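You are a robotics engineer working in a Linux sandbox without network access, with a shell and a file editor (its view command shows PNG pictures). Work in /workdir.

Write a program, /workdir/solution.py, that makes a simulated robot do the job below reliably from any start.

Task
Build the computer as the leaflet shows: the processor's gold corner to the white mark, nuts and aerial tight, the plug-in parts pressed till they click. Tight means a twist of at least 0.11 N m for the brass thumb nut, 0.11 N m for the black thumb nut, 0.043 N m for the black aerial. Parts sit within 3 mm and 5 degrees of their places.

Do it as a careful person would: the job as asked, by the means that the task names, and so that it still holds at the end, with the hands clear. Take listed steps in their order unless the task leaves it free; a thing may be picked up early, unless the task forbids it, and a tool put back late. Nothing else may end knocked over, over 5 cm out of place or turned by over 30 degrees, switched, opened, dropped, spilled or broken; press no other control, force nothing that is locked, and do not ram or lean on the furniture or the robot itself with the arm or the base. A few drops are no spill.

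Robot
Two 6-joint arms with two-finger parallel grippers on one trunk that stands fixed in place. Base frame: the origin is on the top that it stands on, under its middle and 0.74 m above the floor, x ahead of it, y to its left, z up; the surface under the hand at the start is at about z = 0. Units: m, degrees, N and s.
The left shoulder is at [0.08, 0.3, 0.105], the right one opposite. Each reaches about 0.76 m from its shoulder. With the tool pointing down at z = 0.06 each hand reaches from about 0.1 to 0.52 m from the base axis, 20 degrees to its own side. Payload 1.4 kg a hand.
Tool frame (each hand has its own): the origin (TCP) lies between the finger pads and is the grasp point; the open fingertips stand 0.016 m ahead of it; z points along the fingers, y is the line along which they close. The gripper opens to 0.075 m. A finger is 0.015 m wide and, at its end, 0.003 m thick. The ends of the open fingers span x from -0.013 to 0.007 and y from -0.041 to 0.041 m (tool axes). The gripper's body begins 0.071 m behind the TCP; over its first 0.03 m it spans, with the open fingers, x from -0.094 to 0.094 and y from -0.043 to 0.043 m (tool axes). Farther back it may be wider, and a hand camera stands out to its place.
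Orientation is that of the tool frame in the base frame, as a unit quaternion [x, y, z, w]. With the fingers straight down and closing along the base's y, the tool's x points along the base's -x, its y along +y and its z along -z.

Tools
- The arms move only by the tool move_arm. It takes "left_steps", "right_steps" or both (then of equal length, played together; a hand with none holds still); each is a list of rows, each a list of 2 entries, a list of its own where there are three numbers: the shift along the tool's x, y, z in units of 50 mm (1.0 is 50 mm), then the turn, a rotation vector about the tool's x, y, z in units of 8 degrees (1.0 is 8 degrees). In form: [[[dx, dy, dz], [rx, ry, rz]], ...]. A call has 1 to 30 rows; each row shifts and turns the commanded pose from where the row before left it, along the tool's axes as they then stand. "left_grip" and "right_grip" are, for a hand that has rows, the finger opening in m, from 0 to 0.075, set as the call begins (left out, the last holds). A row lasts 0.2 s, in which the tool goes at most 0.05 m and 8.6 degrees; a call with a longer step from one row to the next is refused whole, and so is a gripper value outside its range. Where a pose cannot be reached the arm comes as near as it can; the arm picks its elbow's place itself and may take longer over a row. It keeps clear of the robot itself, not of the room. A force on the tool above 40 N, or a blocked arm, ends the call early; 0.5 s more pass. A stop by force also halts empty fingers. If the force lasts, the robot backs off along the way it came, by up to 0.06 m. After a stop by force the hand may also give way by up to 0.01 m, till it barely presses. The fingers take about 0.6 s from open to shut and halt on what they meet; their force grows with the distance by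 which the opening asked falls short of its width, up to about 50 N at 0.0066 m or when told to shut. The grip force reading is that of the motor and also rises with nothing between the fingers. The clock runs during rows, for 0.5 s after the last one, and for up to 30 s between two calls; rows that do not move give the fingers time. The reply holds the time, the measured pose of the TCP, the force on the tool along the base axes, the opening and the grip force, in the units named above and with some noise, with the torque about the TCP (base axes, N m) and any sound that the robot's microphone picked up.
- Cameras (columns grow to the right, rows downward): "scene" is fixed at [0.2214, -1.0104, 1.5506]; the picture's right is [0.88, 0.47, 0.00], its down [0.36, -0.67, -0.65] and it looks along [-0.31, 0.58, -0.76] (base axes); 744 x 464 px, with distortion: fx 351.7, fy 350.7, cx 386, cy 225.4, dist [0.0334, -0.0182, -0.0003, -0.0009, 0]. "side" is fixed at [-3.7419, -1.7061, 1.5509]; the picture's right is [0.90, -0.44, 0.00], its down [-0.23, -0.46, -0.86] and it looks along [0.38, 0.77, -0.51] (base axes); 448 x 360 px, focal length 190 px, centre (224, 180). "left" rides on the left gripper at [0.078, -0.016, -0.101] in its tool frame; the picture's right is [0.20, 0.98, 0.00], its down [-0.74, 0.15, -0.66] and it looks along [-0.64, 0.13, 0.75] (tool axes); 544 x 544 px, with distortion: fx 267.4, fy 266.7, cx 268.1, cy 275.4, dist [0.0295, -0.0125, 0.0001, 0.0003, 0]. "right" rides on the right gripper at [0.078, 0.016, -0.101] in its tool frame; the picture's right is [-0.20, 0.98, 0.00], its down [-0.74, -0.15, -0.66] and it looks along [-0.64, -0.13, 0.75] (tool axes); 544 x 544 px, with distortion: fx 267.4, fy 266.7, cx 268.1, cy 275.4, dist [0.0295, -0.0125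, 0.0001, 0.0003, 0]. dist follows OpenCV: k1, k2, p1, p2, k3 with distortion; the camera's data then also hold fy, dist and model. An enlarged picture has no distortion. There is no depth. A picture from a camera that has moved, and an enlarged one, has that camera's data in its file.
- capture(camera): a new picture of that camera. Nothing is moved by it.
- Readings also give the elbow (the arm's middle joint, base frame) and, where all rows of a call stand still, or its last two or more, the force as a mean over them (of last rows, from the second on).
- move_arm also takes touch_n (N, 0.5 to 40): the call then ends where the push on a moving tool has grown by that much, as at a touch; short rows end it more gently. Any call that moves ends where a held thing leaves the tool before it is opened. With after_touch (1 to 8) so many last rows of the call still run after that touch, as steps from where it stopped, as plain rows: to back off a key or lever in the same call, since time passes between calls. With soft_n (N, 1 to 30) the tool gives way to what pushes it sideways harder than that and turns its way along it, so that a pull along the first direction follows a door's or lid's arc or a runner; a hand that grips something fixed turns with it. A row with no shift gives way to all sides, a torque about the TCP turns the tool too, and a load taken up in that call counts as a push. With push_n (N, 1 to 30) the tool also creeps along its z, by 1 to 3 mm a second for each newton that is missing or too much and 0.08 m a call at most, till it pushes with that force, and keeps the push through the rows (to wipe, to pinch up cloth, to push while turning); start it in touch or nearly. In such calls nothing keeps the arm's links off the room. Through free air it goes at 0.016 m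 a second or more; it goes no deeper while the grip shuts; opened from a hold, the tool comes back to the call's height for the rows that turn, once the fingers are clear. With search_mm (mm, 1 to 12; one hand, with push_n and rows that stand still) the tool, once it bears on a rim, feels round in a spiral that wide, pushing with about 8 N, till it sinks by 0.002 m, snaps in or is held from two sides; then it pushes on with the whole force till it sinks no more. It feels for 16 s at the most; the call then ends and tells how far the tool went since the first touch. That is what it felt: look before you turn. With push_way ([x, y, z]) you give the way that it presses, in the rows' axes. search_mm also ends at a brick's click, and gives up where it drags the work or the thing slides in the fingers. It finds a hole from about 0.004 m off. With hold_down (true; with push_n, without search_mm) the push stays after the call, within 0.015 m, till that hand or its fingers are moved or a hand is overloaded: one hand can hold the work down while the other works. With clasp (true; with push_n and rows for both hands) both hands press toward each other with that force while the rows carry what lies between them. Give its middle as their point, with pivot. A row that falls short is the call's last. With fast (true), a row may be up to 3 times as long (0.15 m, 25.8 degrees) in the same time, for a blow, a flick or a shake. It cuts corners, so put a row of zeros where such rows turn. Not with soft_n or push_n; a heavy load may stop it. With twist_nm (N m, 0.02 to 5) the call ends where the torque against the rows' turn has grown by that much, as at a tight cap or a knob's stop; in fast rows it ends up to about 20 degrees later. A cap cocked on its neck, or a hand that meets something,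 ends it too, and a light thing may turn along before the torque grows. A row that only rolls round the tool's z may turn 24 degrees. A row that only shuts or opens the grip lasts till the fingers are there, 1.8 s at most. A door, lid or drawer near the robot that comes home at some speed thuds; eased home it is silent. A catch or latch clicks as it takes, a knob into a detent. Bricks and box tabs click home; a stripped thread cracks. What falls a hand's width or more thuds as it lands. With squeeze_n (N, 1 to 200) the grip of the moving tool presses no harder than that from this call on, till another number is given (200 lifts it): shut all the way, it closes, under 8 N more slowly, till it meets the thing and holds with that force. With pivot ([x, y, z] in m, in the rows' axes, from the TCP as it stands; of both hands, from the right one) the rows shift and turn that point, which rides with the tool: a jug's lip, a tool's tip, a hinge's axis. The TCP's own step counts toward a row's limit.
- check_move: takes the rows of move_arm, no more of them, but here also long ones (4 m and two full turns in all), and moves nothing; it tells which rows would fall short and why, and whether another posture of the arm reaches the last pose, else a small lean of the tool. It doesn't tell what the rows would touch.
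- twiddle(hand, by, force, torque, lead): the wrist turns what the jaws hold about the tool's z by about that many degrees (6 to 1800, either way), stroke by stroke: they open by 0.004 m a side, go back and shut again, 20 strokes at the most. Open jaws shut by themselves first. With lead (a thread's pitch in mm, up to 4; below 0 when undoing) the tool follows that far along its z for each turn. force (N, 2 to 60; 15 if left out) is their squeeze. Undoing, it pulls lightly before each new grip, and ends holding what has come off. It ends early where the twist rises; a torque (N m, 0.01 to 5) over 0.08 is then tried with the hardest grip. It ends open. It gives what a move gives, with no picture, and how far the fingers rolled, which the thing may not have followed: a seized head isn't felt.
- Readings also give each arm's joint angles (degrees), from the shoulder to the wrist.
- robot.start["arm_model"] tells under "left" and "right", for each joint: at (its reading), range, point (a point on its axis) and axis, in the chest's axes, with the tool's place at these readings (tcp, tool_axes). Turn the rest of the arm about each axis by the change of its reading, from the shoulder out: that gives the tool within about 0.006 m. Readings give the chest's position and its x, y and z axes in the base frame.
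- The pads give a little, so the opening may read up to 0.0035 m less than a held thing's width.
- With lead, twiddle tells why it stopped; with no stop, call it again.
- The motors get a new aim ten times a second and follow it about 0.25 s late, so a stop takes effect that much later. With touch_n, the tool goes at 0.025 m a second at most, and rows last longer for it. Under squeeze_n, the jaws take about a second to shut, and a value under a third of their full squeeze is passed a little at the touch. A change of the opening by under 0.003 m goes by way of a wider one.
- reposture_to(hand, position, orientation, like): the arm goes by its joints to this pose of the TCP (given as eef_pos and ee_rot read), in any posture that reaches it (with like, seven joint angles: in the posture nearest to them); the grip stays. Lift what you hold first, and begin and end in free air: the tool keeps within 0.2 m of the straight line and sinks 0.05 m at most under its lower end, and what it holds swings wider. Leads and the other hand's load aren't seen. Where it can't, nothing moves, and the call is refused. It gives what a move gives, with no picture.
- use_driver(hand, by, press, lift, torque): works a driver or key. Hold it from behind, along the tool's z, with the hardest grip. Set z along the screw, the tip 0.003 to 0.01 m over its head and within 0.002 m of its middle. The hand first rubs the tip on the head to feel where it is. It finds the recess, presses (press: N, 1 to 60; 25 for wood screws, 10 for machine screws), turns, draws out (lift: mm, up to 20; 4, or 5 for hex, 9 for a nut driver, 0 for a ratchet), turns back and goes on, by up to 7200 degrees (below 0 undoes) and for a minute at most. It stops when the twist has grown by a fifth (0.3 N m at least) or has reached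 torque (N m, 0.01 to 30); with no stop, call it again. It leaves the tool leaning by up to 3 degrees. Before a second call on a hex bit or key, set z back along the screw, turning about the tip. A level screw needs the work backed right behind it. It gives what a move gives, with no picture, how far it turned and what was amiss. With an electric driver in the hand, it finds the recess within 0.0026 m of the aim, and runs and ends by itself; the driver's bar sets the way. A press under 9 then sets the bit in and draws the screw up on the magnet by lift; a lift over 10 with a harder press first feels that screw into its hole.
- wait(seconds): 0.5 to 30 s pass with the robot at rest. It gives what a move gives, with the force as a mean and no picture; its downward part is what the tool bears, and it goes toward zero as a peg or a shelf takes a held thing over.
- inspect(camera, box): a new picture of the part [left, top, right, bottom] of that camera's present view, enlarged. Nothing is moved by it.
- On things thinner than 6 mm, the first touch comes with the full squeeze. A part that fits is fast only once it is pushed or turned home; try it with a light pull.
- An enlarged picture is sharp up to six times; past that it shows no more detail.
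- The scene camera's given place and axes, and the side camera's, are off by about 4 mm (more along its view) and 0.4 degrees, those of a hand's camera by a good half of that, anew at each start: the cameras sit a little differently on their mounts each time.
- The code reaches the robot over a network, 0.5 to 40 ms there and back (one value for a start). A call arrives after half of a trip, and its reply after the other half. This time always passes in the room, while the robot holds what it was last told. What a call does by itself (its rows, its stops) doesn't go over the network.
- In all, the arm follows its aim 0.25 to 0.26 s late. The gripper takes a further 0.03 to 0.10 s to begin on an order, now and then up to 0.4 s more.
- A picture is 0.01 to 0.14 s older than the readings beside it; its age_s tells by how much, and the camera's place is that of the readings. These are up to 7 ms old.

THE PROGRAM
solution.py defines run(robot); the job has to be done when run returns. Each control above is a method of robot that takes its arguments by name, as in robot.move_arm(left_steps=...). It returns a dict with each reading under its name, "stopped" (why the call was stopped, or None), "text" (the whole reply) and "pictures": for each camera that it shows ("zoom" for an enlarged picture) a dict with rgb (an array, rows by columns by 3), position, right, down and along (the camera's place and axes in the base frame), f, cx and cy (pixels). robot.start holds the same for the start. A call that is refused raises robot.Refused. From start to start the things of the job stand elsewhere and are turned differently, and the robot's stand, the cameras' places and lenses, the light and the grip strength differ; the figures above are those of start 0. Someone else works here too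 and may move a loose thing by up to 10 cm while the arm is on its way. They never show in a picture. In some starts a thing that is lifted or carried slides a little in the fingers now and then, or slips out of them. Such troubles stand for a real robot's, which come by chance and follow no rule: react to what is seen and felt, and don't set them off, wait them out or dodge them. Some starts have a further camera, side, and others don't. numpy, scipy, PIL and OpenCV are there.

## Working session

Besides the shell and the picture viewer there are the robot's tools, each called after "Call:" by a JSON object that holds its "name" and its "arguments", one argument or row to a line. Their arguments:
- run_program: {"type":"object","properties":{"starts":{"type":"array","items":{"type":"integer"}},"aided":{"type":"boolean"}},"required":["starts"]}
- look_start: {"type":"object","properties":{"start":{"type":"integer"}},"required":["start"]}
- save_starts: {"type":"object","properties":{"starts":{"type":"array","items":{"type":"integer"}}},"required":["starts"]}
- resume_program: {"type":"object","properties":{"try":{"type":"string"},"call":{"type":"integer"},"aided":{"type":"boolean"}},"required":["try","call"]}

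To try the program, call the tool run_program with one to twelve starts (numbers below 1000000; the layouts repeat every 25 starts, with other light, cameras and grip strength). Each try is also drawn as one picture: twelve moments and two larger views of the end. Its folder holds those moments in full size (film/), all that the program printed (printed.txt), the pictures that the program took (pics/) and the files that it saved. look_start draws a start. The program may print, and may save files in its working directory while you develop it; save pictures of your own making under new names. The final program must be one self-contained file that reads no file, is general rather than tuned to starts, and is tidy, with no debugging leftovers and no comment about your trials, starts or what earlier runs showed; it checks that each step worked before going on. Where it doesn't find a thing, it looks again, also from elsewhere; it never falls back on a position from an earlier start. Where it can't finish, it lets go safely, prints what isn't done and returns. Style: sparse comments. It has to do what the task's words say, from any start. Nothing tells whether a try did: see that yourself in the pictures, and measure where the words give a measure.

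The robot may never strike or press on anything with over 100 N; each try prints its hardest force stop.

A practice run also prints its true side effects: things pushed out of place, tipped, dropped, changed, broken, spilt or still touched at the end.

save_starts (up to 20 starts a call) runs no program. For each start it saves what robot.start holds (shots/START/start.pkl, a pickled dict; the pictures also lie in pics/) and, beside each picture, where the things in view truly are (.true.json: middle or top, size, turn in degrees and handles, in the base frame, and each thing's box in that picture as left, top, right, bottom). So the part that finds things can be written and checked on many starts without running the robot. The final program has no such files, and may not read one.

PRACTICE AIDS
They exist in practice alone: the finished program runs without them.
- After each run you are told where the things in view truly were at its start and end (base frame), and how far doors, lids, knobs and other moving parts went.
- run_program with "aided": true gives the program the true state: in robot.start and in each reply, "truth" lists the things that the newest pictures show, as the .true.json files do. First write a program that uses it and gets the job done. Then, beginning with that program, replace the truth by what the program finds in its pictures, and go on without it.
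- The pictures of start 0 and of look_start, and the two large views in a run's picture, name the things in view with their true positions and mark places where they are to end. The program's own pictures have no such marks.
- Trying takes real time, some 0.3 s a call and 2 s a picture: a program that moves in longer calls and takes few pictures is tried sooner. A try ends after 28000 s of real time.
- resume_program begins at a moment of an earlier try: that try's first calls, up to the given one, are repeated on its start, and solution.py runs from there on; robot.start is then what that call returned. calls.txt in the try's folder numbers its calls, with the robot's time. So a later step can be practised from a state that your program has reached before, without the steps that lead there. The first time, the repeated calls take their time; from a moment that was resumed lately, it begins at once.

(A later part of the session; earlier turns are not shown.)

```bash
cd /workdir && cat src/h_work.py
```

```text
# ---------------------------------------------------------------- picking and placing

INWARD_LEANS = (0, -12, -24, -36, -42)


def ring(radius, count):
    return [(radius * np.cos(angle), radius * np.sin(angle)) for angle in np.arange(count) * 2 * np.pi / count]


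@dataclasses.dataclass
class Handling:
    """How a part is gripped and fitted, in millimetres and degrees."""

    width: float
    point: tuple  # between the fingertips, in the part's frame
    yaws: tuple
    leans: tuple
    rise: float  # how far above its seat it first meets the mouth
    room: float = 10.0  # how much wider the fingers open
    lift: float = 20.0  # frees it from where it stood
    tolerance: float = 1.8
    clicks: bool = False
    turns: float = 0.0  # of its thread
    squeeze: float = 200.0  # N with which it is tightened
    twist: float = 0.0  # N m to which it is tightened

    @property
    def opening(self):
        return min(self.width + self.room, 75)

    @property
    def inside(self):
        return max(self.rise - 3.5, 0.7)

    def grips(self):
        return [hand_pose(*self.point, yaw, lean) for lean in self.leans for yaw in self.yaws]


class Work(Scene):
    """Moving parts about."""

    def __init__(self, robot):
        super().__init__(robot)
        self.grasp = self.origin = None

    def awkwardness(self, arm, part, handling, tool, lift):
        """How little room the joints and the hand have at a pose and at some height above it."""
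        margin = min(-1 if joints is None else arm.chain.margin(joints) for joints in map(arm.solve, (tool, raised(tool, lift))))
        if margin < 0:
            return np.inf
        hand = np.vstack([apply(raised(tool, up), hand_points(handling.opening * MM)) for up in (0, lift)])
        room, own_room = clearance(hand, arm.surroundings(part, self.fixture)), clearance(hand, [self.fixture])
        return 6 / (0.1 + margin) + 6 / (0.3 + room) + (30 - own_room) / 8

    def choose(self, arm, part, handling, goals=(), spare=10):
        """The grip and the goal that leave most room at both ends, if any will do."""
        choices = []
        for grip in handling.grips():
            start = 8 * (1 + grip[2, 2]) + self.awkwardness(arm, part, handling, part.place @ grip, handling.lift + 5)
            if start < np.inf:
                ends = [(self.awkwardness(arm, part, handling, goal @ grip, handling.rise + 12), goal) for goal in goals]
                end, goal = min(ends, key=lambda pair: pair[0], default=(0, None))
                choices.append((start + end, grip, goal))
        for total, grip, goal in sorted(choices, key=lambda choice: choice[0])[:15]:
            tool = at(*unit(arm.chain.points[0, :2] - part.place[:2, 3]) * spare) @ part.place @ grip
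            low, high = arm.solve(tool), arm.eased(raised(tool, 45))
            if total < (48 if part.base else 21) and low is not None and high is not None:
                if arm.allows([*arm.climb(arm.joints, 180), *arm.climb(high, 180)[::-1], low]):
                    note("choose", part.name, total, tp(grip @ pose(PINCH) @ inv(pose(rotation=DOWN))), [round(clearance(apply(t @ grip, hand_points(handling.opening * MM)), arm.surroundings(part)), 1) for t in (part.place, goal) if t is not None], (low / DEG).round())
                    return grip, goal
        return None

    def spot(self, arm, part):
        """Looks at a part from above its grip; tells whether it is there."""
        views = [arm.look(apply(part.place, part.shape.points))]
        if part.base is None:
            part.put(at(*part.place[:2, 3] / MM, part.height, yaw_of(part.place)))
            fit = self.fit(views, part, spread(8, 8, 1.2, 0.1, 0.1, 4), 12)
            if colour_share(views[0], part.shape, fit.place) < 0.4:
                note("COLOUR", fit.merit)
                return False
        else:
            views.insert(0, arm.look())
            if not self.align(arm, views, part.base):
                return False
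            stocked = part.base is self.stand
            fit = self.fit(views, part, spread(0.5, 0.5, 0.05, 0.05, 0.05, 0.5) if stocked else spread(3, 3, 2, 1, 1, 3), 3 if stocked else 8)
        note("spot", part.name, fit.share, fit.merit, tw(twist_between(part.place, fit.place)))
        if fit.merit > 0.36:
            part.put(fit.place, part.base)
        return fit.merit > 0.36

    def grab(self, arm, part, handling, grip):
        """Lifts a part; tells whether it was there."""
        top = part.shape.points[:, 2].max() / MM - handling.point[2] + 8
        arm.travel(raised(part.place @ grip, max(40, top + 15)), grip=handling.opening)
        if not self.spot(arm, part):
            return False
        tool = part.place @ grip
        heights = [top + 7, *np.linspace(top + 3, 2, int(top / 12) + 2)]
        heights = [height for height in heights if arm.solve(raised(tool, height + 3)) is not None]
        if not heights:
            raise Trouble(f"the {part.name} is out of reach")
        way = arm.climb(arm.solve(raised(tool, heights[0] + 3)), arm.place[2, 3] / MM - 5, straight=True)
        arm.send([joints + arm.trim for joints in way[::-1]], pace=12, rest=0)
        arm.settle(tool, PINCH, heights)
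        if arm.arrive(tool, PINCH, handling.tolerance) > 3:
            raise Trouble(f"something is in the way at the {part.name}")
        arm.grip(0, squeeze_n=200)
        slide = twist_between(tool, arm.place)
        note("shut", arm.opening / MM, tw(slide))
        if not -4 < arm.opening / MM - handling.width < 2:
            raise Trouble(f"the fingers missed the {part.name}")
        if part.base is None and part.height > 5:
            self.things.append(Thing("support", support_shape(part), local=raised(part.place, -part.height)))
        self.origin = inv(arm.shift) @ part.place, part.base
        part.base, part.local = arm, inv(nudged(grip, slide * [1, 0, 1, 0, 1, 0]))
        self.grasp = part.local
        arm.trim += arm.sag(arm.joints) + arm.strain(arm.joints, 2 * DRAG, PINCH)
        arm.settle(tool, part.local[:3, 3], np.array([0.25, 1]) * handling.lift)
        return True

    def lay(self, arm, part, handling, place, base=None):
        """Sets the held part down."""
        tool, point = place @ inv(part.local), part.local[:3, 3]
        arm.travel(raised(tool, handling.lift + 8))
        arm.settle(tool, point, handling.lift + np.array([4, 2, 0]))
        arm.settle(tool, point, np.arange(handling.lift - 5, -10, -4), free=False)
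        self.release(arm, part, handling, base)

    def fetch(self, arm, part, handling):
        """Takes a part that cannot be gripped as it has to be to a free spot; tells whether it was there."""
        handling = dataclasses.replace(handling, leans=INWARD_LEANS)
        choice = None if part.base else self.choose(arm, part, handling) or self.choose(arm, part, handling, spare=0)
        if choice is None:
            raise Trouble(f"there is no way to grip the {part.name}")
        grip, spots = choice[0], []
        for radius, bearing in itertools.product((150, 185, 220, 255), range(-50, 51, 10)):
            for twist in (0, -80, 80):
                spot = at(*arm.polar(radius, bearing, 0)[:2, 3] / MM, 0, bearing + twist - yaw_of(grip))
                room = clearance(apply(spot, part.shape.points), arm.surroundings(part))
                effort = self.awkwardness(arm, part, handling, spot @ grip, handling.lift + 8)
                spots.append((effort + 60 / (1 + room) + abs(radius - 220) / 30 + abs(bearing) / 100 + abs(twist) / 100, spot))
        spot = min(spots, key=lambda pair: pair[0])[1]
        note("fetch", tp(spot), min(pair[0] for pair in spots))
        if not self.grab(arm, part, handling, grip):
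            return False
        self.lay(arm, part, handling, spot)
        part.height = 0
        return True

    def pick(self, arm, part, handling, goals=()):
        """Picks a part up, wherever it has got to; returns the goal that suits the grip."""
        (self.right if arm is self.left else self.left).park()
        there = part.place is not None
        for _ in range(5):
            if not there:
                self.find(arm, self.stand if part.base is self.stand else part)
            choice = self.choose(arm, part, handling, goals)
            there = self.grab(arm, part, handling, choice[0]) if choice else self.fetch(arm, part, handling)
            if choice and there:
                return choice[1]
        raise Trouble(f"the {part.name} could not be picked up")

    def align(self, arm, views, base):
        """Corrects the hand's pose by where the first of the views shows base; tells whether it does."""
        fits = [self.fit(views[:1], base, about(arm.place, base.place, spread(*doubt)), reach, arm.shift @ base.place)
                for doubt, reach in (((3, 3, 2, 0.3, 0.3, 1), 7), ((8, 8, 2, 0.3, 0.3, 1), 18))]
        fit = fits[int(fits[1].merit > fits[0].merit + 0.03)]
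        before = arm.place
        if fit.merit > 0.47:
            arm.shift = base.place @ inv(fit.place) @ arm.shift
            arm.refresh()
            for view in views:
                view.camera = arm.place @ arm.mount
        note("base", fits[0].merit, fits[1].merit, tw(twist_between(before, arm.place)))
        return fit.merit > 0.47

    def sight(self, arm, part, base):
        """Finds out where the hand is above base, and how it holds the part, which may have slid in the fingers."""
        views = [arm.look()]
        outline = views[0].outline(part.shape, part.place)[0]
        if len(outline) and part is not self.board:
            views.append(arm.look(apply(part.place, outline)))
        self.align(arm, views, base)
        pinch, expected = arm.place @ pose(PINCH), arm.place @ self.grasp
        depth = np.r_[unit(PINCH - arm.mount[:3, 3]), 0, 0, 0] / (0.12 * MM)
        held = self.fit(views, part, about(pinch, part.place, spread(1, 0.3, 1, 0.1, 0.1, 0.3) + np.outer(depth, depth)), 4, expected)
        slid = self.fit(views, part, about(pinch, part.place, spread(5, 0.3, 5, 0.3, 6, 0.3)), 12, expected)
        change = twist_between(held.place, slid.place)
        plain = np.linalg.norm(change[:3]) > 3 * MM or np.linalg.norm(change[3:]) > 4 * DEG
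        note("held", held.merit, tw(twist_between(inv(part.local), inv(held.place) @ arm.place)), slid.merit, tw(twist_between(inv(part.local), inv(slid.place) @ arm.place)))
        if slid.merit > held.merit + (0.2 if plain else 0.35):
            note("SLID")
            held, self.grasp = slid, inv(arm.place) @ slid.place
        part.put(held.place, arm)

    def enter(self, arm, tool, point, handling):
        """Lowers a held part onto the mouth of its seat and slides it about there; tells whether it went in."""
        arm.settle(tool, point, handling.rise + np.array([4.5, 3.5, 2.5]))
        arm.settle(tool, point, handling.rise + np.array([1.5, 0.5, -0.5, -2, -4]), free=False)
        firm = 7 if handling.clicks else 2.5
        wiggle = [(at(), 2.5)] * 3 + [(at(*offset), 2.5) for offset in ring(1.3, 7)] + [(at(), firm), (at(), 1.5 * firm)]
        wiggle += [(at(*offset, 0, (-0.7, 0.7)[k % 2]), firm) for k, offset in enumerate(ring(2.2, 10))] + [(at(), 2 * firm)]
        for offset, force in wiggle:
            if arm.above(tool, point) < handling.inside or "snap" in arm.heard:
                return True
            aim = pose(apply(tool, point)) @ offset @ pose(-apply(tool, point)) @ tool
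            arm.press(aim, point, force)
            arm.steer(aim, point, free=False)
        return arm.above(tool, point) < handling.inside + 1.2

    def offers(self, arm, part, handling, base, goal):
        """Yields each time that the held part has entered its seat; lifts it out again for the next time."""
        rise, arm.heard = handling.rise, ""
        arm.travel(raised(goal @ inv(part.local), rise + 16))
        self.sight(arm, part, base)
        for offset in [(0, 0)] * 2 + ring(1.2, 5):
            arm.settle(goal @ inv(part.local), part.local[:3, 3], rise + np.array([9, 6]))
            self.sight(arm, part, base)
            tool, point, trim = at(*offset) @ goal @ inv(part.local), part.local[:3, 3], arm.trim.copy()
            truth(self, part)
            if self.enter(arm, tool, point, handling):
                yield pose((part.place[:3, 3] - apply(tool, point)) * [1, 1, 0]) @ tool, point
            note("MISSED", offset)
            arm.trim = trim
            arm.go(raised(tool, arm.above(tool, point)), raised(tool, rise + 12), pace=4, rest=0)
        raise Trouble(f"the {part.name} does not go in")

    def withdraw(self, arm, opening):
        arm.send([arm.joints], pace=8, rest=0)
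        arm.grip(opening, squeeze_n=200)
        arm.trim = arm.strain(arm.joints, DRAG, PINCH)
        arm.send([joints + arm.trim for joints in arm.climb(arm.joints, arm.place[2, 3] / MM + 40, straight=True)[1:]], pace=10)

    def release(self, arm, part, handling, base):
        part.put(part.place, base)
        self.withdraw(arm, handling.opening)

    def sits(self, arm, part, goal, tilt=0.2):
        """Looks at a part that the hand has left; tells whether it is in its place."""
        views = [arm.look(), arm.look(apply(part.place, part.shape.points))]
        self.align(arm, views, part.base)
        fit = self.fit(views, part, spread(1.5, 1.5, 0.7, tilt, tilt, 1), 4, goal)
        part.put(fit.place, part.base)
        miss = twist_between(goal, part.place)
        note("check", part.name, fit.merit, tw(miss))
        truth(self, part)
        return fit.merit > 0.3 and np.linalg.norm(miss[:3]) < 3 * MM and np.linalg.norm(miss[3:]) < 3 * DEG

    def mount(self, arm, part, handling, base, seats):
        """Fits a part into one of its seats on base."""
        goal = self.pick(arm, part, handling, [base.place @ seat for seat in seats])
        for tool, point in self.offers(arm, part, handling, base, goal):
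            arm.settle(tool, point, np.r_[np.arange(arm.above(tool, point) - 4, 0, -4), -1], free=False)
            for force in (4, 4, 7, 10, 13, 16, 19) if handling.clicks else (4, 4, 7):
                height = arm.press(tool, point, force)
                if "snap" in arm.heard:
                    break
            arm.press(tool, point, 0)
            if "snap" in arm.heard if handling.clicks else height < min(handling.rise - 0.5, 3):
                break
        self.release(arm, part, handling, base)
        if handling.clicks:
            note("sits", self.sits(arm, part, goal))
            part.put(goal, base)
        elif not self.sits(arm, part, goal, 1.0):
            raise Trouble(f"the {part.name} does not sit right")

    def let_go(self, arm, part, handling):
        """Frees the hand after trouble: what it holds goes back where it came from, or else straight down."""
        if part.base is arm:
            with contextlib.suppress(Trouble):
                return self.lay(arm, part, handling, *self.origin)
        if part.base is arm:
            with contextlib.suppress(Trouble):
                arm.settle(arm.place, part.local[:3, 3], -np.arange(4, arm.place[2, 3] / MM, 4), free=False)
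        with contextlib.suppress(Trouble):
            if part.base is arm:
                part.put(part.place)
            self.withdraw(arm, max(handling.opening, arm.opening / MM))
```

```bash
cd /workdir && cat src/i_screw.py src/j_job.py; cat dev/gb.py
```

```text
# ---------------------------------------------------------------- screwing

PITCH = 0.7
LIGHT_SQUEEZE = 14


class Stud:
    """A hand that turns a round part on an upright stud, stroke by stroke, between two yaws."""

    def __init__(self, arm, handling, seat, grip, yaws):
        self.arm, self.handling, self.seat, self.grip = arm, handling, seat, grip
        self.first, self.last = yaws[0], yaws[-1]
        self.height = 1.5
        self.trims = {}

    def tool(self, yaw):
        return self.seat @ at(z=self.height, yaw=yaw) @ self.grip

    def yaw(self):
        middle = (self.first + self.last) / 2
        return middle + wrap(yaw_of(inv(self.seat) @ self.arm.place @ inv(self.grip)) - middle)

    def swing(self, yaw, squeeze):
        """Shuts the fingers with a force, or with 0 opens them, and turns to a yaw; returns how far clockwise that was."""
        arm, start = self.arm, self.yaw()
        stations = [arm.command]
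        for between in np.linspace(start, yaw, int(abs(start - yaw) / 18) + 2)[1:]:
            joints = arm.solve(self.tool(between), stations[-1])
            if joints is None:
                raise Trouble(f"the {arm.side} arm cannot turn that far")
            stations.append(joints + arm.trim)
        arm.send(stations, rest=1, grip=0 if squeeze else self.handling.opening, squeeze_n=squeeze or 200, fast=True)
        return start - self.yaw()

    def stroke(self, yaw, squeeze):
        """A swing that learns the trim which suits its direction."""
        arm, clockwise = self.arm, yaw < self.yaw()
        arm.trim = self.trims.get(clockwise, arm.trim)
        turned = self.swing(yaw, squeeze)
        miss = arm.steer(self.tool(yaw), PINCH, free=not squeeze) if abs(self.yaw() - yaw) < 4 else np.zeros(3)
        note("  stroke", turned, -miss, arm.opening / MM, arm.force, arm.torque @ arm.place[:3, 2])
        if not squeeze and np.abs(miss).max() > 2:
            arm.arrive(self.tool(yaw), PINCH, 2)
        self.trims[clockwise] = arm.trim
        return turned

    def effort(self):
        arm = self.arm
        by_lag = 0.87 * STIFFNESS[5] * (arm.command - arm.joints)[5]
        return (by_lag - arm.torque @ arm.place[:3, 2]) / 2 / -self.grip[2, 2]

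    def tighten(self):
        """Tries the part with a hard grip, in small steps while it resists; tells whether it is tight."""
        idle, twists = [], []
        for yaw in self.first - np.array([3, 5]):
            self.swing(yaw, 0)
            idle.append(self.effort())
        for yaw in np.arange(self.first - 9, self.last, -4):
            self.swing(yaw, self.handling.squeeze)
            twists.append(self.effort() - np.mean(idle))
            if len(twists) > 3 and (min(twists[-3:]) > self.handling.twist or np.mean(twists[-3:]) < 0.06):
                break
        note("tighten", np.array(idle), np.array(twists), self.arm.opening / MM)
        if self.arm.opening / MM < self.handling.width / 2:
            raise Trouble("there is nothing on the stud")
        return min(twists[-3:]) > self.handling.twist

    def run_down(self, left):
        """Turns a part home, some degrees away, with a grip that slips before the thread is strained; tells whether it got tight."""
        turned, trial = 0, left + 90
        while turned < left + 7 * 360:
            height = 1.5 + PITCH * max(left - turned - 540, 0) / 360
            self.height = height - 2 * (turned < left / 6)
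            turned += max(self.stroke(self.last, LIGHT_SQUEEZE), 20)
            self.height = height
            self.stroke(self.first, 0)
            if turned > trial:
                self.watch(round(turned))
                if self.tighten():
                    return True
                trial = turned + 180
        return False

    def slacken(self, angle):
        count = int(angle / (self.first - self.last)) + 1
        for _ in range(count):
            self.stroke(self.last, 0)
            self.stroke(self.last + angle / count, 200)


class Screwing(Work):
    def arc(self, arm, part, handling, grip, seat):
        """The longest run of yaws through which the hand can turn the part on its seat, clockwise."""
        def reaches(yaw, height):
            joints = arm.solve(seat @ at(z=height, yaw=yaw) @ grip)
            return joints is not None and arm.chain.margin(joints) > 2.5

        points, things, runs = hand_points(handling.opening * MM), arm.surroundings(part), [[]]
        for yaw in arm.bearing(seat[:3, 3]) - yaw_of(seat) + np.arange(110, -111, -10):
            if reaches(yaw, 8) and clearance(apply(seat @ at(z=2, yaw=yaw) @ grip, points), things) > 3:
                runs[-1].append(yaw)
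            else:
                runs.append([])
        yaws = max(runs, key=len)
        return yaws if len(yaws) > 3 and reaches(yaws[len(yaws) // 3], handling.rise + 9) else []

    def stud(self, arm, part, handling, seat):
        """Chooses the hand's lean for a stud; returns it with the stud and the yaw at which to come down."""
        arcs = {lean: self.arc(arm, part, handling, hand_pose(*handling.point, 0, lean), seat) for lean in handling.leans}
        note("arcs", [(round(a[0]), round(a[-1])) if a else None for a in arcs.values()])
        lean = max(arcs, key=lambda lean: arcs[lean] and len(arcs[lean]) + 30 * np.cos(lean * DEG) or 0)
        if not arcs[lean]:
            raise Trouble(f"there is no room to turn the {part.name}")
        return lean, Stud(arm, handling, seat, hand_pose(*handling.point, 0, lean), arcs[lean]), arcs[lean][len(arcs[lean]) // 3]

    def screw(self, arm, part, handling, base, seats, slack=0):
        """Sets a part on its stud, unless it is there already, tightens it and turns it back by slack."""
        seat = base.place @ seats[0]
        lean, stud, yaw = self.stud(arm, part, handling, seat)
        stud.watch = lambda tag="": (arm.look(apply(seat, part.shape.points)), truth(self, part, tag))
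        if part.base is base:
            tool = stud.tool(yaw)
            arm.travel(raised(tool, 45), grip=handling.opening)
            self.align(arm, [arm.look()], base)
            arm.settle(tool, PINCH, [height for height in (24, 19, 12, 6, 2, 0) if arm.solve(raised(tool, height + 3)) is not None])
            left = 0
        else:
            self.pick(arm, part, dataclasses.replace(handling, leans=(lean,)))
            self.grasp = part.local = part.local @ at(yaw=yaw_of(inv(part.local)))
            for tool, point in self.offers(arm, part, handling, base, seat @ at(yaw=yaw)):
                arm.settle(tool, point, np.r_[np.arange(arm.above(tool, point) - 3, 0, -3), 0], free=False)
                if arm.press(tool, point, 2.5) < handling.rise - 5:
                    break
            part.put(seat, base)
            left = 360 * handling.turns
            stud.watch()
        if not stud.run_down(left):
            raise Trouble(f"the {part.name} does not get tight")
        if slack:
            stud.watch("tight")
            stud.slacken(slack)
        self.withdraw(arm, handling.opening)
        if not self.sits(arm, part, seat):
            note("DOUBT")
            print(f"The {part.name} is tight, but may not be all the way down.")


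# ---------------------------------------------------------------- the job

ALL_ROUND = tuple(range(0, 360, 15))
BOARD = Handling(23.7, (72, 8, 14), (-90,), (0,), rise=14)
NUT = Handling(21, (0, 0, 14.5), ALL_ROUND, (8, 14, 20, 26, 32), rise=12.7, room=9, turns=6, twist=0.3)
PROCESSOR = Handling(38, (0, 0, 7.7), (0, 180), (0, 4), rise=2.5, tolerance=0.8)
SINK = Handling(56, (0, 0, 23), (0, 180), (-8, 0, 8, 16), rise=17, room=14)
SUPPLY = Handling(54.5, (0, 0, 34), (0, 180), (-8, 0, 8, 16), rise=9.5, room=14)
FAN = Handling(55.7, (0, 0, 10.5), (0, 90, 180, 270), (0, 8), rise=7.5, clicks=True)
MEMORY = Handling(6.2, (0, 0, 29), (0,), (8, 16, 24), rise=6, lift=26, clicks=True)
DISK = Handling(70, (0, 0, 70), (0,), (20, 27, 34), rise=22.3, lift=24, clicks=True)
CARD = Handling(9.7, (-4.05, 0, 50), (90,), (10, 16, 22, 28), rise=9.15, lift=18, clicks=True)
STICK = Handling(17, (0, 0, 42), (0,), (30, 36, 42), rise=9.3, lift=16, clicks=True)
AERIAL = Handling(9.4, (0, 0, 72), ALL_ROUND, (26, 32, 38, 44), rise=11, lift=16, turns=3, squeeze=30, twist=0.09)


class Job(Screwing):
    def steps(self):
        """The leaflet's steps: a name, the arm, the part, its handling, what it goes onto and its seats there."""
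        left, right, frame, board, brass, black = self.left, self.right, self.frame, self.board, self.brass, self.black
        return [
            ("main board", left, board, BOARD, frame, [at(0, 55, 11.6)]),
            ("brass nut A", right, brass[0], NUT, board, [at(-77, 77)]),
            ("brass nut B", right, brass[1], NUT, board, [at(77, -77)]),
            ("processor", left, self.processor, PROCESSOR, board, [at(0, 28, 5.3)]),
            ("heat sink", left, self.sink, SINK, board, [at(0, 28, 9.3, yaw) for yaw in (0, 180)]),
            # The first nut is left slack till the second is on, so that the heat sink is drawn down level.
            ("far black nut", right, black[0], NUT, board, [at(43, 28, 41.3)], 240),
            ("near black nut", right, black[1], NUT, board, [at(-43, 28, 41.3)]),
            ("tightening the far black nut", right, black[0], NUT, board, [at(43, 28, 41.3)]),
            ("power supply", right, self.supply, SUPPLY, frame, [at(42, -98, 1)]),
            ("fan", left, self.fan, FAN, board, [at(0, 28, 41.3, yaw) for yaw in (0, 90, 180, 270)]),
            ("first memory stick", right, self.memory[0], MEMORY, board, [at(3.2, -30)]),
            ("second memory stick", right, self.memory[1], MEMORY, board, [at(3.2, -55)]),
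            ("first disk", right, self.disks[0], DISK, frame, [at(-42, -98, 1)]),
            ("second disk", right, self.disks[1], DISK, frame, [at(-80, -98, 1)]),
            ("network card", right, self.card, CARD, board, [at(-76, 8)]),
            ("boot stick", right, self.stick, STICK, board, [at(72, 30, 23.5)]),
            ("aerial", right, self.aerial, AERIAL, board, [at(72, -2, 28)]),
        ]

    def perform(self, arm, part, handling, *where):
        for last in (False, False, True):
            try:
                return (self.screw if handling.turns else self.mount)(arm, part, handling, *where)
            except Trouble as trouble:
                note("RETRY", str(trouble))
                self.let_go(arm, part, handling)
                if last:
                    raise
                print(f"Trying again, as {trouble}.")

    def park(self):
        for arm in (self.left, self.right):
            with contextlib.suppress(Trouble):
                arm.park()


def run(robot):
    job = Job(robot)
    undone = [name for name, *_ in job.steps()]
    try:
        job.survey()
        for name, *step in job.steps():
            note("=====", name, _TIME[0])
            job.perform(*step)
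            undone.remove(name)
    except (Trouble, robot.Refused) as trouble:
        print(f"Stopped, as {trouble}. Not done: {', '.join(undone)}.")
    else:
        print("The computer is built.")
    job.park()
"""global bundle of the shape models"""
from u import *
import sys,re,time
class Par(dict):
    def __call__(s,k,v): return s.setdefault(k,v)
    def many(s,k,vs): return [s(f'{k}{i}',v) for i,v in enumerate(vs)]
def m_frame(p):
    s=Shape(3).rect(0,0,p('X',200),p('Y',300),0).solid(0,0,199,299,-6,-0.3)
    for x in (-80,-42): s.well(x+p('wx',0),p('wy',-98),*p.many('w',(13.3,73.8,1.45,0,23.3)))
    s.cage(*p.many('t',(42,-98,100.6,60.6,0,10.5)))
    for side in (-1,1): s.solid(42+side*49.3,-98,1.6,60,0,10).solid(42,-98+side*29.3,100,1.6,0,10)
    s.spacing=1.5
    for (x,y),top in zip(BOARD_HOLES,(25,25,16,16)): s.rod(x,y+55,p('R',4.3),p('z0',0),p('z1',9.5)).flanks(x,y+55,p('r',1.9),p('r',1.9),10,top-3)
    return s
def m_board(p):
    s=Shape(2.5).rect(0,0,170,170,0).solid(0,0,170,170,-1.6,0)
    for x,y in BOARD_HOLES: s.circle(x,y,p('hr',2.75),0)
    for k,c in enumerate(((-40,71,12.5,12.5),(-18,71,14.5,8.5),(-50,-12,10.5,10.5),(30,-12,16.5,8.5),(0,-73,40.5,8.5))): s.box(*p.many(f'c{k}_',c[:2]),c[2]+p('cg',-.5),c[3]+p('cg',-.5),0,p('cz',1.2))
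    a,b,c=p.many('tri',(-34.2,62.2,14.5)); s.loop([(a,b,0),(a+c,b,0),(a,b-c,0)])
    s.box(0,28,p('so',43.8),p('so',43.8),0,p('sz',5.3)).rect(0,28,p('si',32.3),p('si',32.3),p('sz',5.3)+.1)
    for x in (-43,43): s.rod(x,28,p('pR',3.4),0,p('pz',37)).flanks(x,28,p('pr',1.9),p('pr',1.9),37,52)
    for y in (-30,-55): s.box(p('mx',3.2),y+p('my',0),p('ml',138),p('mw',8.4),0,p('mz',6))
    a=p.many('cs',(-76,8,8.35,46.8,9.15)); s.box(*a[:4],0,a[4])
    a=p.many('io',(72,16,23.7,61.4,23.5)); s.box(*a[:4],0,a[4])
    b=p.many('usb',(72,30,11.2,18.7,32.8)); s.box(*b[:4],a[4],b[4])
    for k in range(5): s.circle(p('kx',4)+9*k,p('ky',74),p('kr',2.73),p('kz',7.5))
    return s.flanks(72,-2,p('ar',2.75),p('ar',2.75),28,34)
def m_processor(p):
    s=Shape(1.2).rect(0,0,p('a',37.9),p('b',38),p('z0',1)).solid(0,0,37,37,0,.5).rect(0,0,p('c',35.65),p('d',35.2),4).solid(0,0,p['c'],p['d'],0,4)
    return s.line((-2.5+p('e',0),17.6,4),(-17.33,2.77-p('e',0),4))
def m_sink(p):
    s=Shape(1.5).box(0,0,p('a',56),p('b',56.3),p('z0',2),32)
    for x in (-1,1):
        s.rect(x*p('ex',40.5),0,p('el',24.8),p('ew',21.3),p('ez',32)).solid(x*p['ex'],0,p['el'],p['ew'],28,p['ez']).circle(x*43,0,p('hr',3),p['ez'])
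        for y in (-1,1): s.flanks(x*p('px',23.5),y*p('px',23.5),p('pr',1.7),p('pr',1.7),33,37)
    return s
def m_fan(p):
    s=Shape(1.5).box(0,0,p('a',55.7),p('a',55.7),p('z0',0),15).circle(0,0,p('R',26),15).circle(0,0,p('r',10.4),15)
    for x in (-1,1):
        for y in (-1,1): s.circle(x*p('hx',23.4),y*p('hx',23.4),p('hr',2.2),15)
    return s
def m_supply(p):
    s=Shape(2).box(0,0,p('a',94.5),p('b',54.5),0,45).rect(*p.many('l',(-26,0,29,42.5)),45)
    return s.circle(p('cx',20.1),0,p('r0',21.15),45).circle(p['cx'],0,p('r1',21.75),45)
def m_nut(p): return Shape(0.8).rod(0,0,p('R',10.6),p('z0',5),15).circle(0,0,p('r',2.3),15).rod(0,0,p('b',6),p('zb',0),p['z0'])
def m_stand(p):
    s=Shape(2.5).rect(0,0,170,170,8).solid(0,0,170,170,0,8)
    for k,y in enumerate((66,30)): s.well(p('mx',0),p(f'my{k}',y),*p.many('m',(135,8.5,3.56,8,26.4)))
    for k,x in enumerate((24,66)): s.well(p(f'dx{k}',x),p('dy',-38),*p.many('d',(11.6,72.1,3.56,8,24.4)))
    return s.well(*p.many('s',(-64,-12,6.6,13.9,3.56,8,16.5))).well(*p.many('c',(-16,-38,3,42,3.56,8,16.6)))
def m_memory(p): return Shape(1.5).box(0,0,p('l',128),p('w',6.2),p('z0',6),p('z1',34)).box(0,0,133.3,p('t',1.4),0,p('h',31))
def m_disk(p):
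    x=-p('t',9.65)/2; w=p('lw',27); a,b,c=p.many('z',(41.4,71.4,91.4))
    return Shape(2).box(0,0,p['t'],p('w',70),0,100).line((x,-w,b),(x,w,b)).loop([(x,-w,a),(x,w,a),(x,w,c),(x,-w,c)])
def m_card(p):
    s=Shape(2).box(0,p('y',0),1.6,p('l',92),p('z0',10),62); a=p.many('h',(8.1,0,34,28,60)); s.box(-.8-a[0]/2,a[1],a[0],*a[2:])
    a=p.many('p',(12.9,38,20,22,38,42,58))
    return s.box(-.8-a[0]/2,a[1],a[0],a[2],a[3],a[4]).box(-.8-a[0]/2,a[1],a[0],a[2],a[5],a[6])
def m_stick(p): return Shape(1).box(0,0,p('t',7.6),p('w',17.6),p('z0',12.2),p('z1',51.7)).box(0,0,4.5,p('pw',12),0,p['z0'])
def m_aerial(p):
    s=Shape(1.5).rod(0,0,p('R',7.2),p('z0',0),p('z1',18)); a,b=p('r0',6.6),p('dr',.71)
    for k in range(4): s.flanks(0,0,a-b*k,a-b-b*k,18+19.25*k,37.25+19.25*k)
    return s
MAKE={'frame':m_frame,'main board':m_board,'processor':m_processor,'heat sink':m_sink,'fan':m_fan,'power supply':m_supply,'brass nut':m_nut,'black nut':m_nut,'parts stand':m_stand,'memory stick':m_memory,'disk':m_disk,'network card':m_card,'boot stick':m_stick,'aerial':m_aerial}
PAR={n:Par() for n in MAKE}
def models():
    out={};k=0
    for n,f in MAKE.items():
        S=f(PAR[n]); D=[f(Par({**PAR[n],a:PAR[n][a]+1e-6})) for a in PAR[n]]
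        out[n]=(S,D,k); k+=len(D)
    return out,k
if __name__=='__main__':
    G=[];B={}
    SEAT={'main board':(1,1,.02,.02,.02,.5),'brass nut':(.05,.05,1,.05,.05,.1),'black nut':(.05,.05,1,.05,.05,.1),'aerial':(.05,.05,1,.1,.1,.1)}
    for r in runs('022_*'):
        ks=[k for k in kept(r) if k['tag']=='view' and k['call']>45]; vs=aviews(r,[k['call'] for k in ks]); last=None; count={}
        for v in vs:
            if last is not None and v.call==last.call+1: G[-1]['views'].append(v); G[-1].update(camera=v.camera,things=v.things)
            else: G.append(dict(views=[v],camera=v.camera,things=v.things,run=r))
            last=v
        for g in [g for g in G if g['run']==r]:
            T=g['things']; fr=T[0][1]; bd=T[2][1]; st=T[1][1]; tool=g['camera']@inv(g['views'][0].mount)
            key=tuple((p is not None and round(p[1,3]*10) if not h else 'h') for n,p,h in T[:18])+(len(g['views']),); count[key]=count.get(key,0)+1
            g['bodies']=[]
            if fr is None or (count[key]>2 and bd is not None) or g['views'][0].focal[0]>300 and len(g['views'])==1: continue
            onframe=lambda p:abs(apply(inv(fr),p[:3,3])[0])<.1 and abs(apply(inv(fr),p[:3,3])[1])<.15
            atstand=st is not None and abs(apply(inv(st),tool[:3,3])[:2]).max()<.085
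            if not(atstand or onframe(tool) or bd is None): continue
            for i,(n,p,h) in enumerate(T[:18]):
                if p is None: continue
                if h: key=(r,i,g['views'][0].call); b=dict(anchor=p,prior=spread(3,3,3,1,1,1),ctx='held')
                elif atstand and (i==1 or i>10 and not onframe(p)):
                    key=(r,i,g['views'][0].call); home=Scene(FakeRobot()).things[i].local if 'H' not in globals() else H[i].local; H=globals().get('H') or Scene(FakeRobot()).things
                    b=dict(anchor=p if i==1 else st@home,prior=spread(*[.01]*6) if i==1 else spread(1,1,1,.3,1,1.5),ctx='stand')
                elif not atstand and onframe(p):
                    key=(r,i); seats=[(fr if base.name=='frame' else bd)@s for _,_,part,_,base,ss,*_ in (globals().get('ST') or globals().setdefault('ST',Job(FakeRobot()).steps())) if part.name==n for s in ss] if i else [p]
                    if n=='brass nut': seats=[fr@at(x,y+55,11.6) for x,y in BOARD_HOLES[:2]]
                    a=min(seats,key=lambda s:np.linalg.norm(twist_between(s,p)*[1,1,1,0,0,.1*('nut' not in n and n!='aerial')]))
                    b=dict(anchor=a,prior=spread(*[.01]*6) if i==0 else spread(*SEAT.get(n,(1,1,1,.3,.3,1))) if i!=2 else spread(1,1,1,.02,.02,.5),ctx='seat',parent=None if i==0 else (r,0) if n in('main board','brass nut','power supply','disk') else (r,2))
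                    if b['parent']: b['rel']=inv(fr if b['parent'][1]==0 else bd)@a
                    if n in('brass nut','black nut','aerial','boot stick'): p=a
                else: continue
                B.setdefault(key,dict(b,name=n,place=p)); g['bodies'].append(key)
            g['anchor']=g['camera']
        G=[g for g in G if g['bodies']]
        for g in G:
            for v in g['views']: v.rgb=None; v.image=v.image.astype(np.float16) if v.image.dtype!=np.float16 else v.image
    print(len(G),len(B),flush=True)
    import scipy.sparse as sp, scipy.sparse.linalg as spl
    def adj(T): # twist of frame A -> equivalent twist in frame B, T=inv(B)@A
        R,t=T[:3,:3],T[:3,3]; return np.block([[R,np.cross(t,R.T).T],[np.zeros((3,3)),R]])
    for reach in (1.2,.7,.4,.3,0,0):
        M,n=models(); bi={k:n+6*i for i,k in enumerate(B)}; N=n+6*len(B)+6*len(G); data=[]
        for gi,g in enumerate(G):
            ci=n+6*len(B)+6*gi
            for v in g['views']:
                v.camera=g['camera']; im=v.image; v.image=im.astype(np.float32)
                for key in g['bodies']:
                    b=B[key]; S,D,k0=M[b['name']]
                    keep_,eye=visible(v,S,b['place'],[(M[B[o]['name']][0],B[o]['place']) for o in g['bodies'] if o!=key])
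                    if len(keep_)<4: continue
                    pts=S.edges(eye)[keep_]; px,nr=v.normals(b['place'],pts,S.tangents[keep_])
                    depth=np.median(apply(inv(v.camera)@b['place'],pts)[:,2]); span=float(np.clip(reach*MM*v.focal[0]/depth,2.5,30))
                    J=v.jacobian(b['place'],pts,nr); Gs=np.array([((d.edges(eye)[keep_]-pts)/1e-6*J[:,:3]).sum(1) for d in D]).T
                    data.append((*v.steps(px,nr,int(span)+2),np.c_[Gs,J,-J@adj(inv(b['place'])@v.camera)],np.r_[k0:k0+len(D),bi[key]:bi[key]+6,ci:ci+6],span/2))
                v.image=im
        x=np.zeros(N)
        for shrink in .8**np.arange(7):
            R=[];Cc=[];Vv=[];rhs=np.zeros(N)
            def addblock(idx,A,a): R.append(np.repeat(idx,len(idx)));Cc.append(np.tile(idx,len(idx)));Vv.append(A.ravel());rhs[idx]+=a
            for off,w,J,idx,wd in data:
                aim,tr=match(off,w,J@x[idx],np.full(len(J),max(wd*shrink,.8))); tr=tr/1.5**2; addblock(idx,(J.T*tr)@J,J.T@(tr*aim))
            for i in range(n): addblock(np.array([i]),np.eye(1)*2,np.zeros(1))
            for key,b in B.items():
                idx=np.r_[bi[key]:bi[key]+6]
                if b.get('parent') in B:
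                    P=B[b['parent']]['place']; b['anchor']=P@b['rel']; J=np.c_[np.eye(6),-adj(inv(b['place'])@P)]; idx=np.r_[idx,bi[b['parent']]:bi[b['parent']]+6]
                else: J=np.eye(6)
                W=b['prior']*(30 if b['ctx']=='seat' and b['name'] in SEAT else 1)*np.where(b['prior']>0,1,0)
                addblock(idx,J.T@W@J,J.T@W@twist_between(b['place'],b['anchor']))
            for gi,g in enumerate(G):
                W=spread(3,3,3,.4,.4,.4); ci=n+6*len(B)+6*gi; addblock(np.r_[ci:ci+6],W,W@twist_between(g['camera'],g['anchor']))
            x=spl.spsolve(sp.csc_matrix((np.concatenate(Vv),(np.concatenate(R),np.concatenate(Cc))),shape=(N,N)),rhs)
        for name,(S,D,k0) in M.items():
            for i,a in enumerate(PAR[name]): PAR[name][a]+=x[k0+i]
        for key,b in B.items(): b['place']=nudged(b['place'],x[bi[key]:bi[key]+6])
        for gi,g in enumerate(G): ci=n+6*len(B)+6*gi; g['camera']=nudged(g['camera'],x[ci:ci+6])
        print('reach',reach,abs(x[:n]).max(),flush=True)
    for name in PAR:
        print(name,' '.join(f'{k}={v:.2f}' for k,v in PAR[name].items()))
        for ctx in ('seat','stand'):
            A=np.array([tw(twist_between(b['anchor'],b['place'])) for b in B.values() if b['name']==name and b['ctx']==ctx])
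            if len(A): print('    ',ctx,np.median(A,0).round(2),'sd',A.std(0).round(2))
    print('board',[(k[0][9:],tw(twist_between(b['anchor'],b['place']))[:2].tolist()) for k,b in B.items() if b['name']=='main board' and b['ctx']=='seat'])
```

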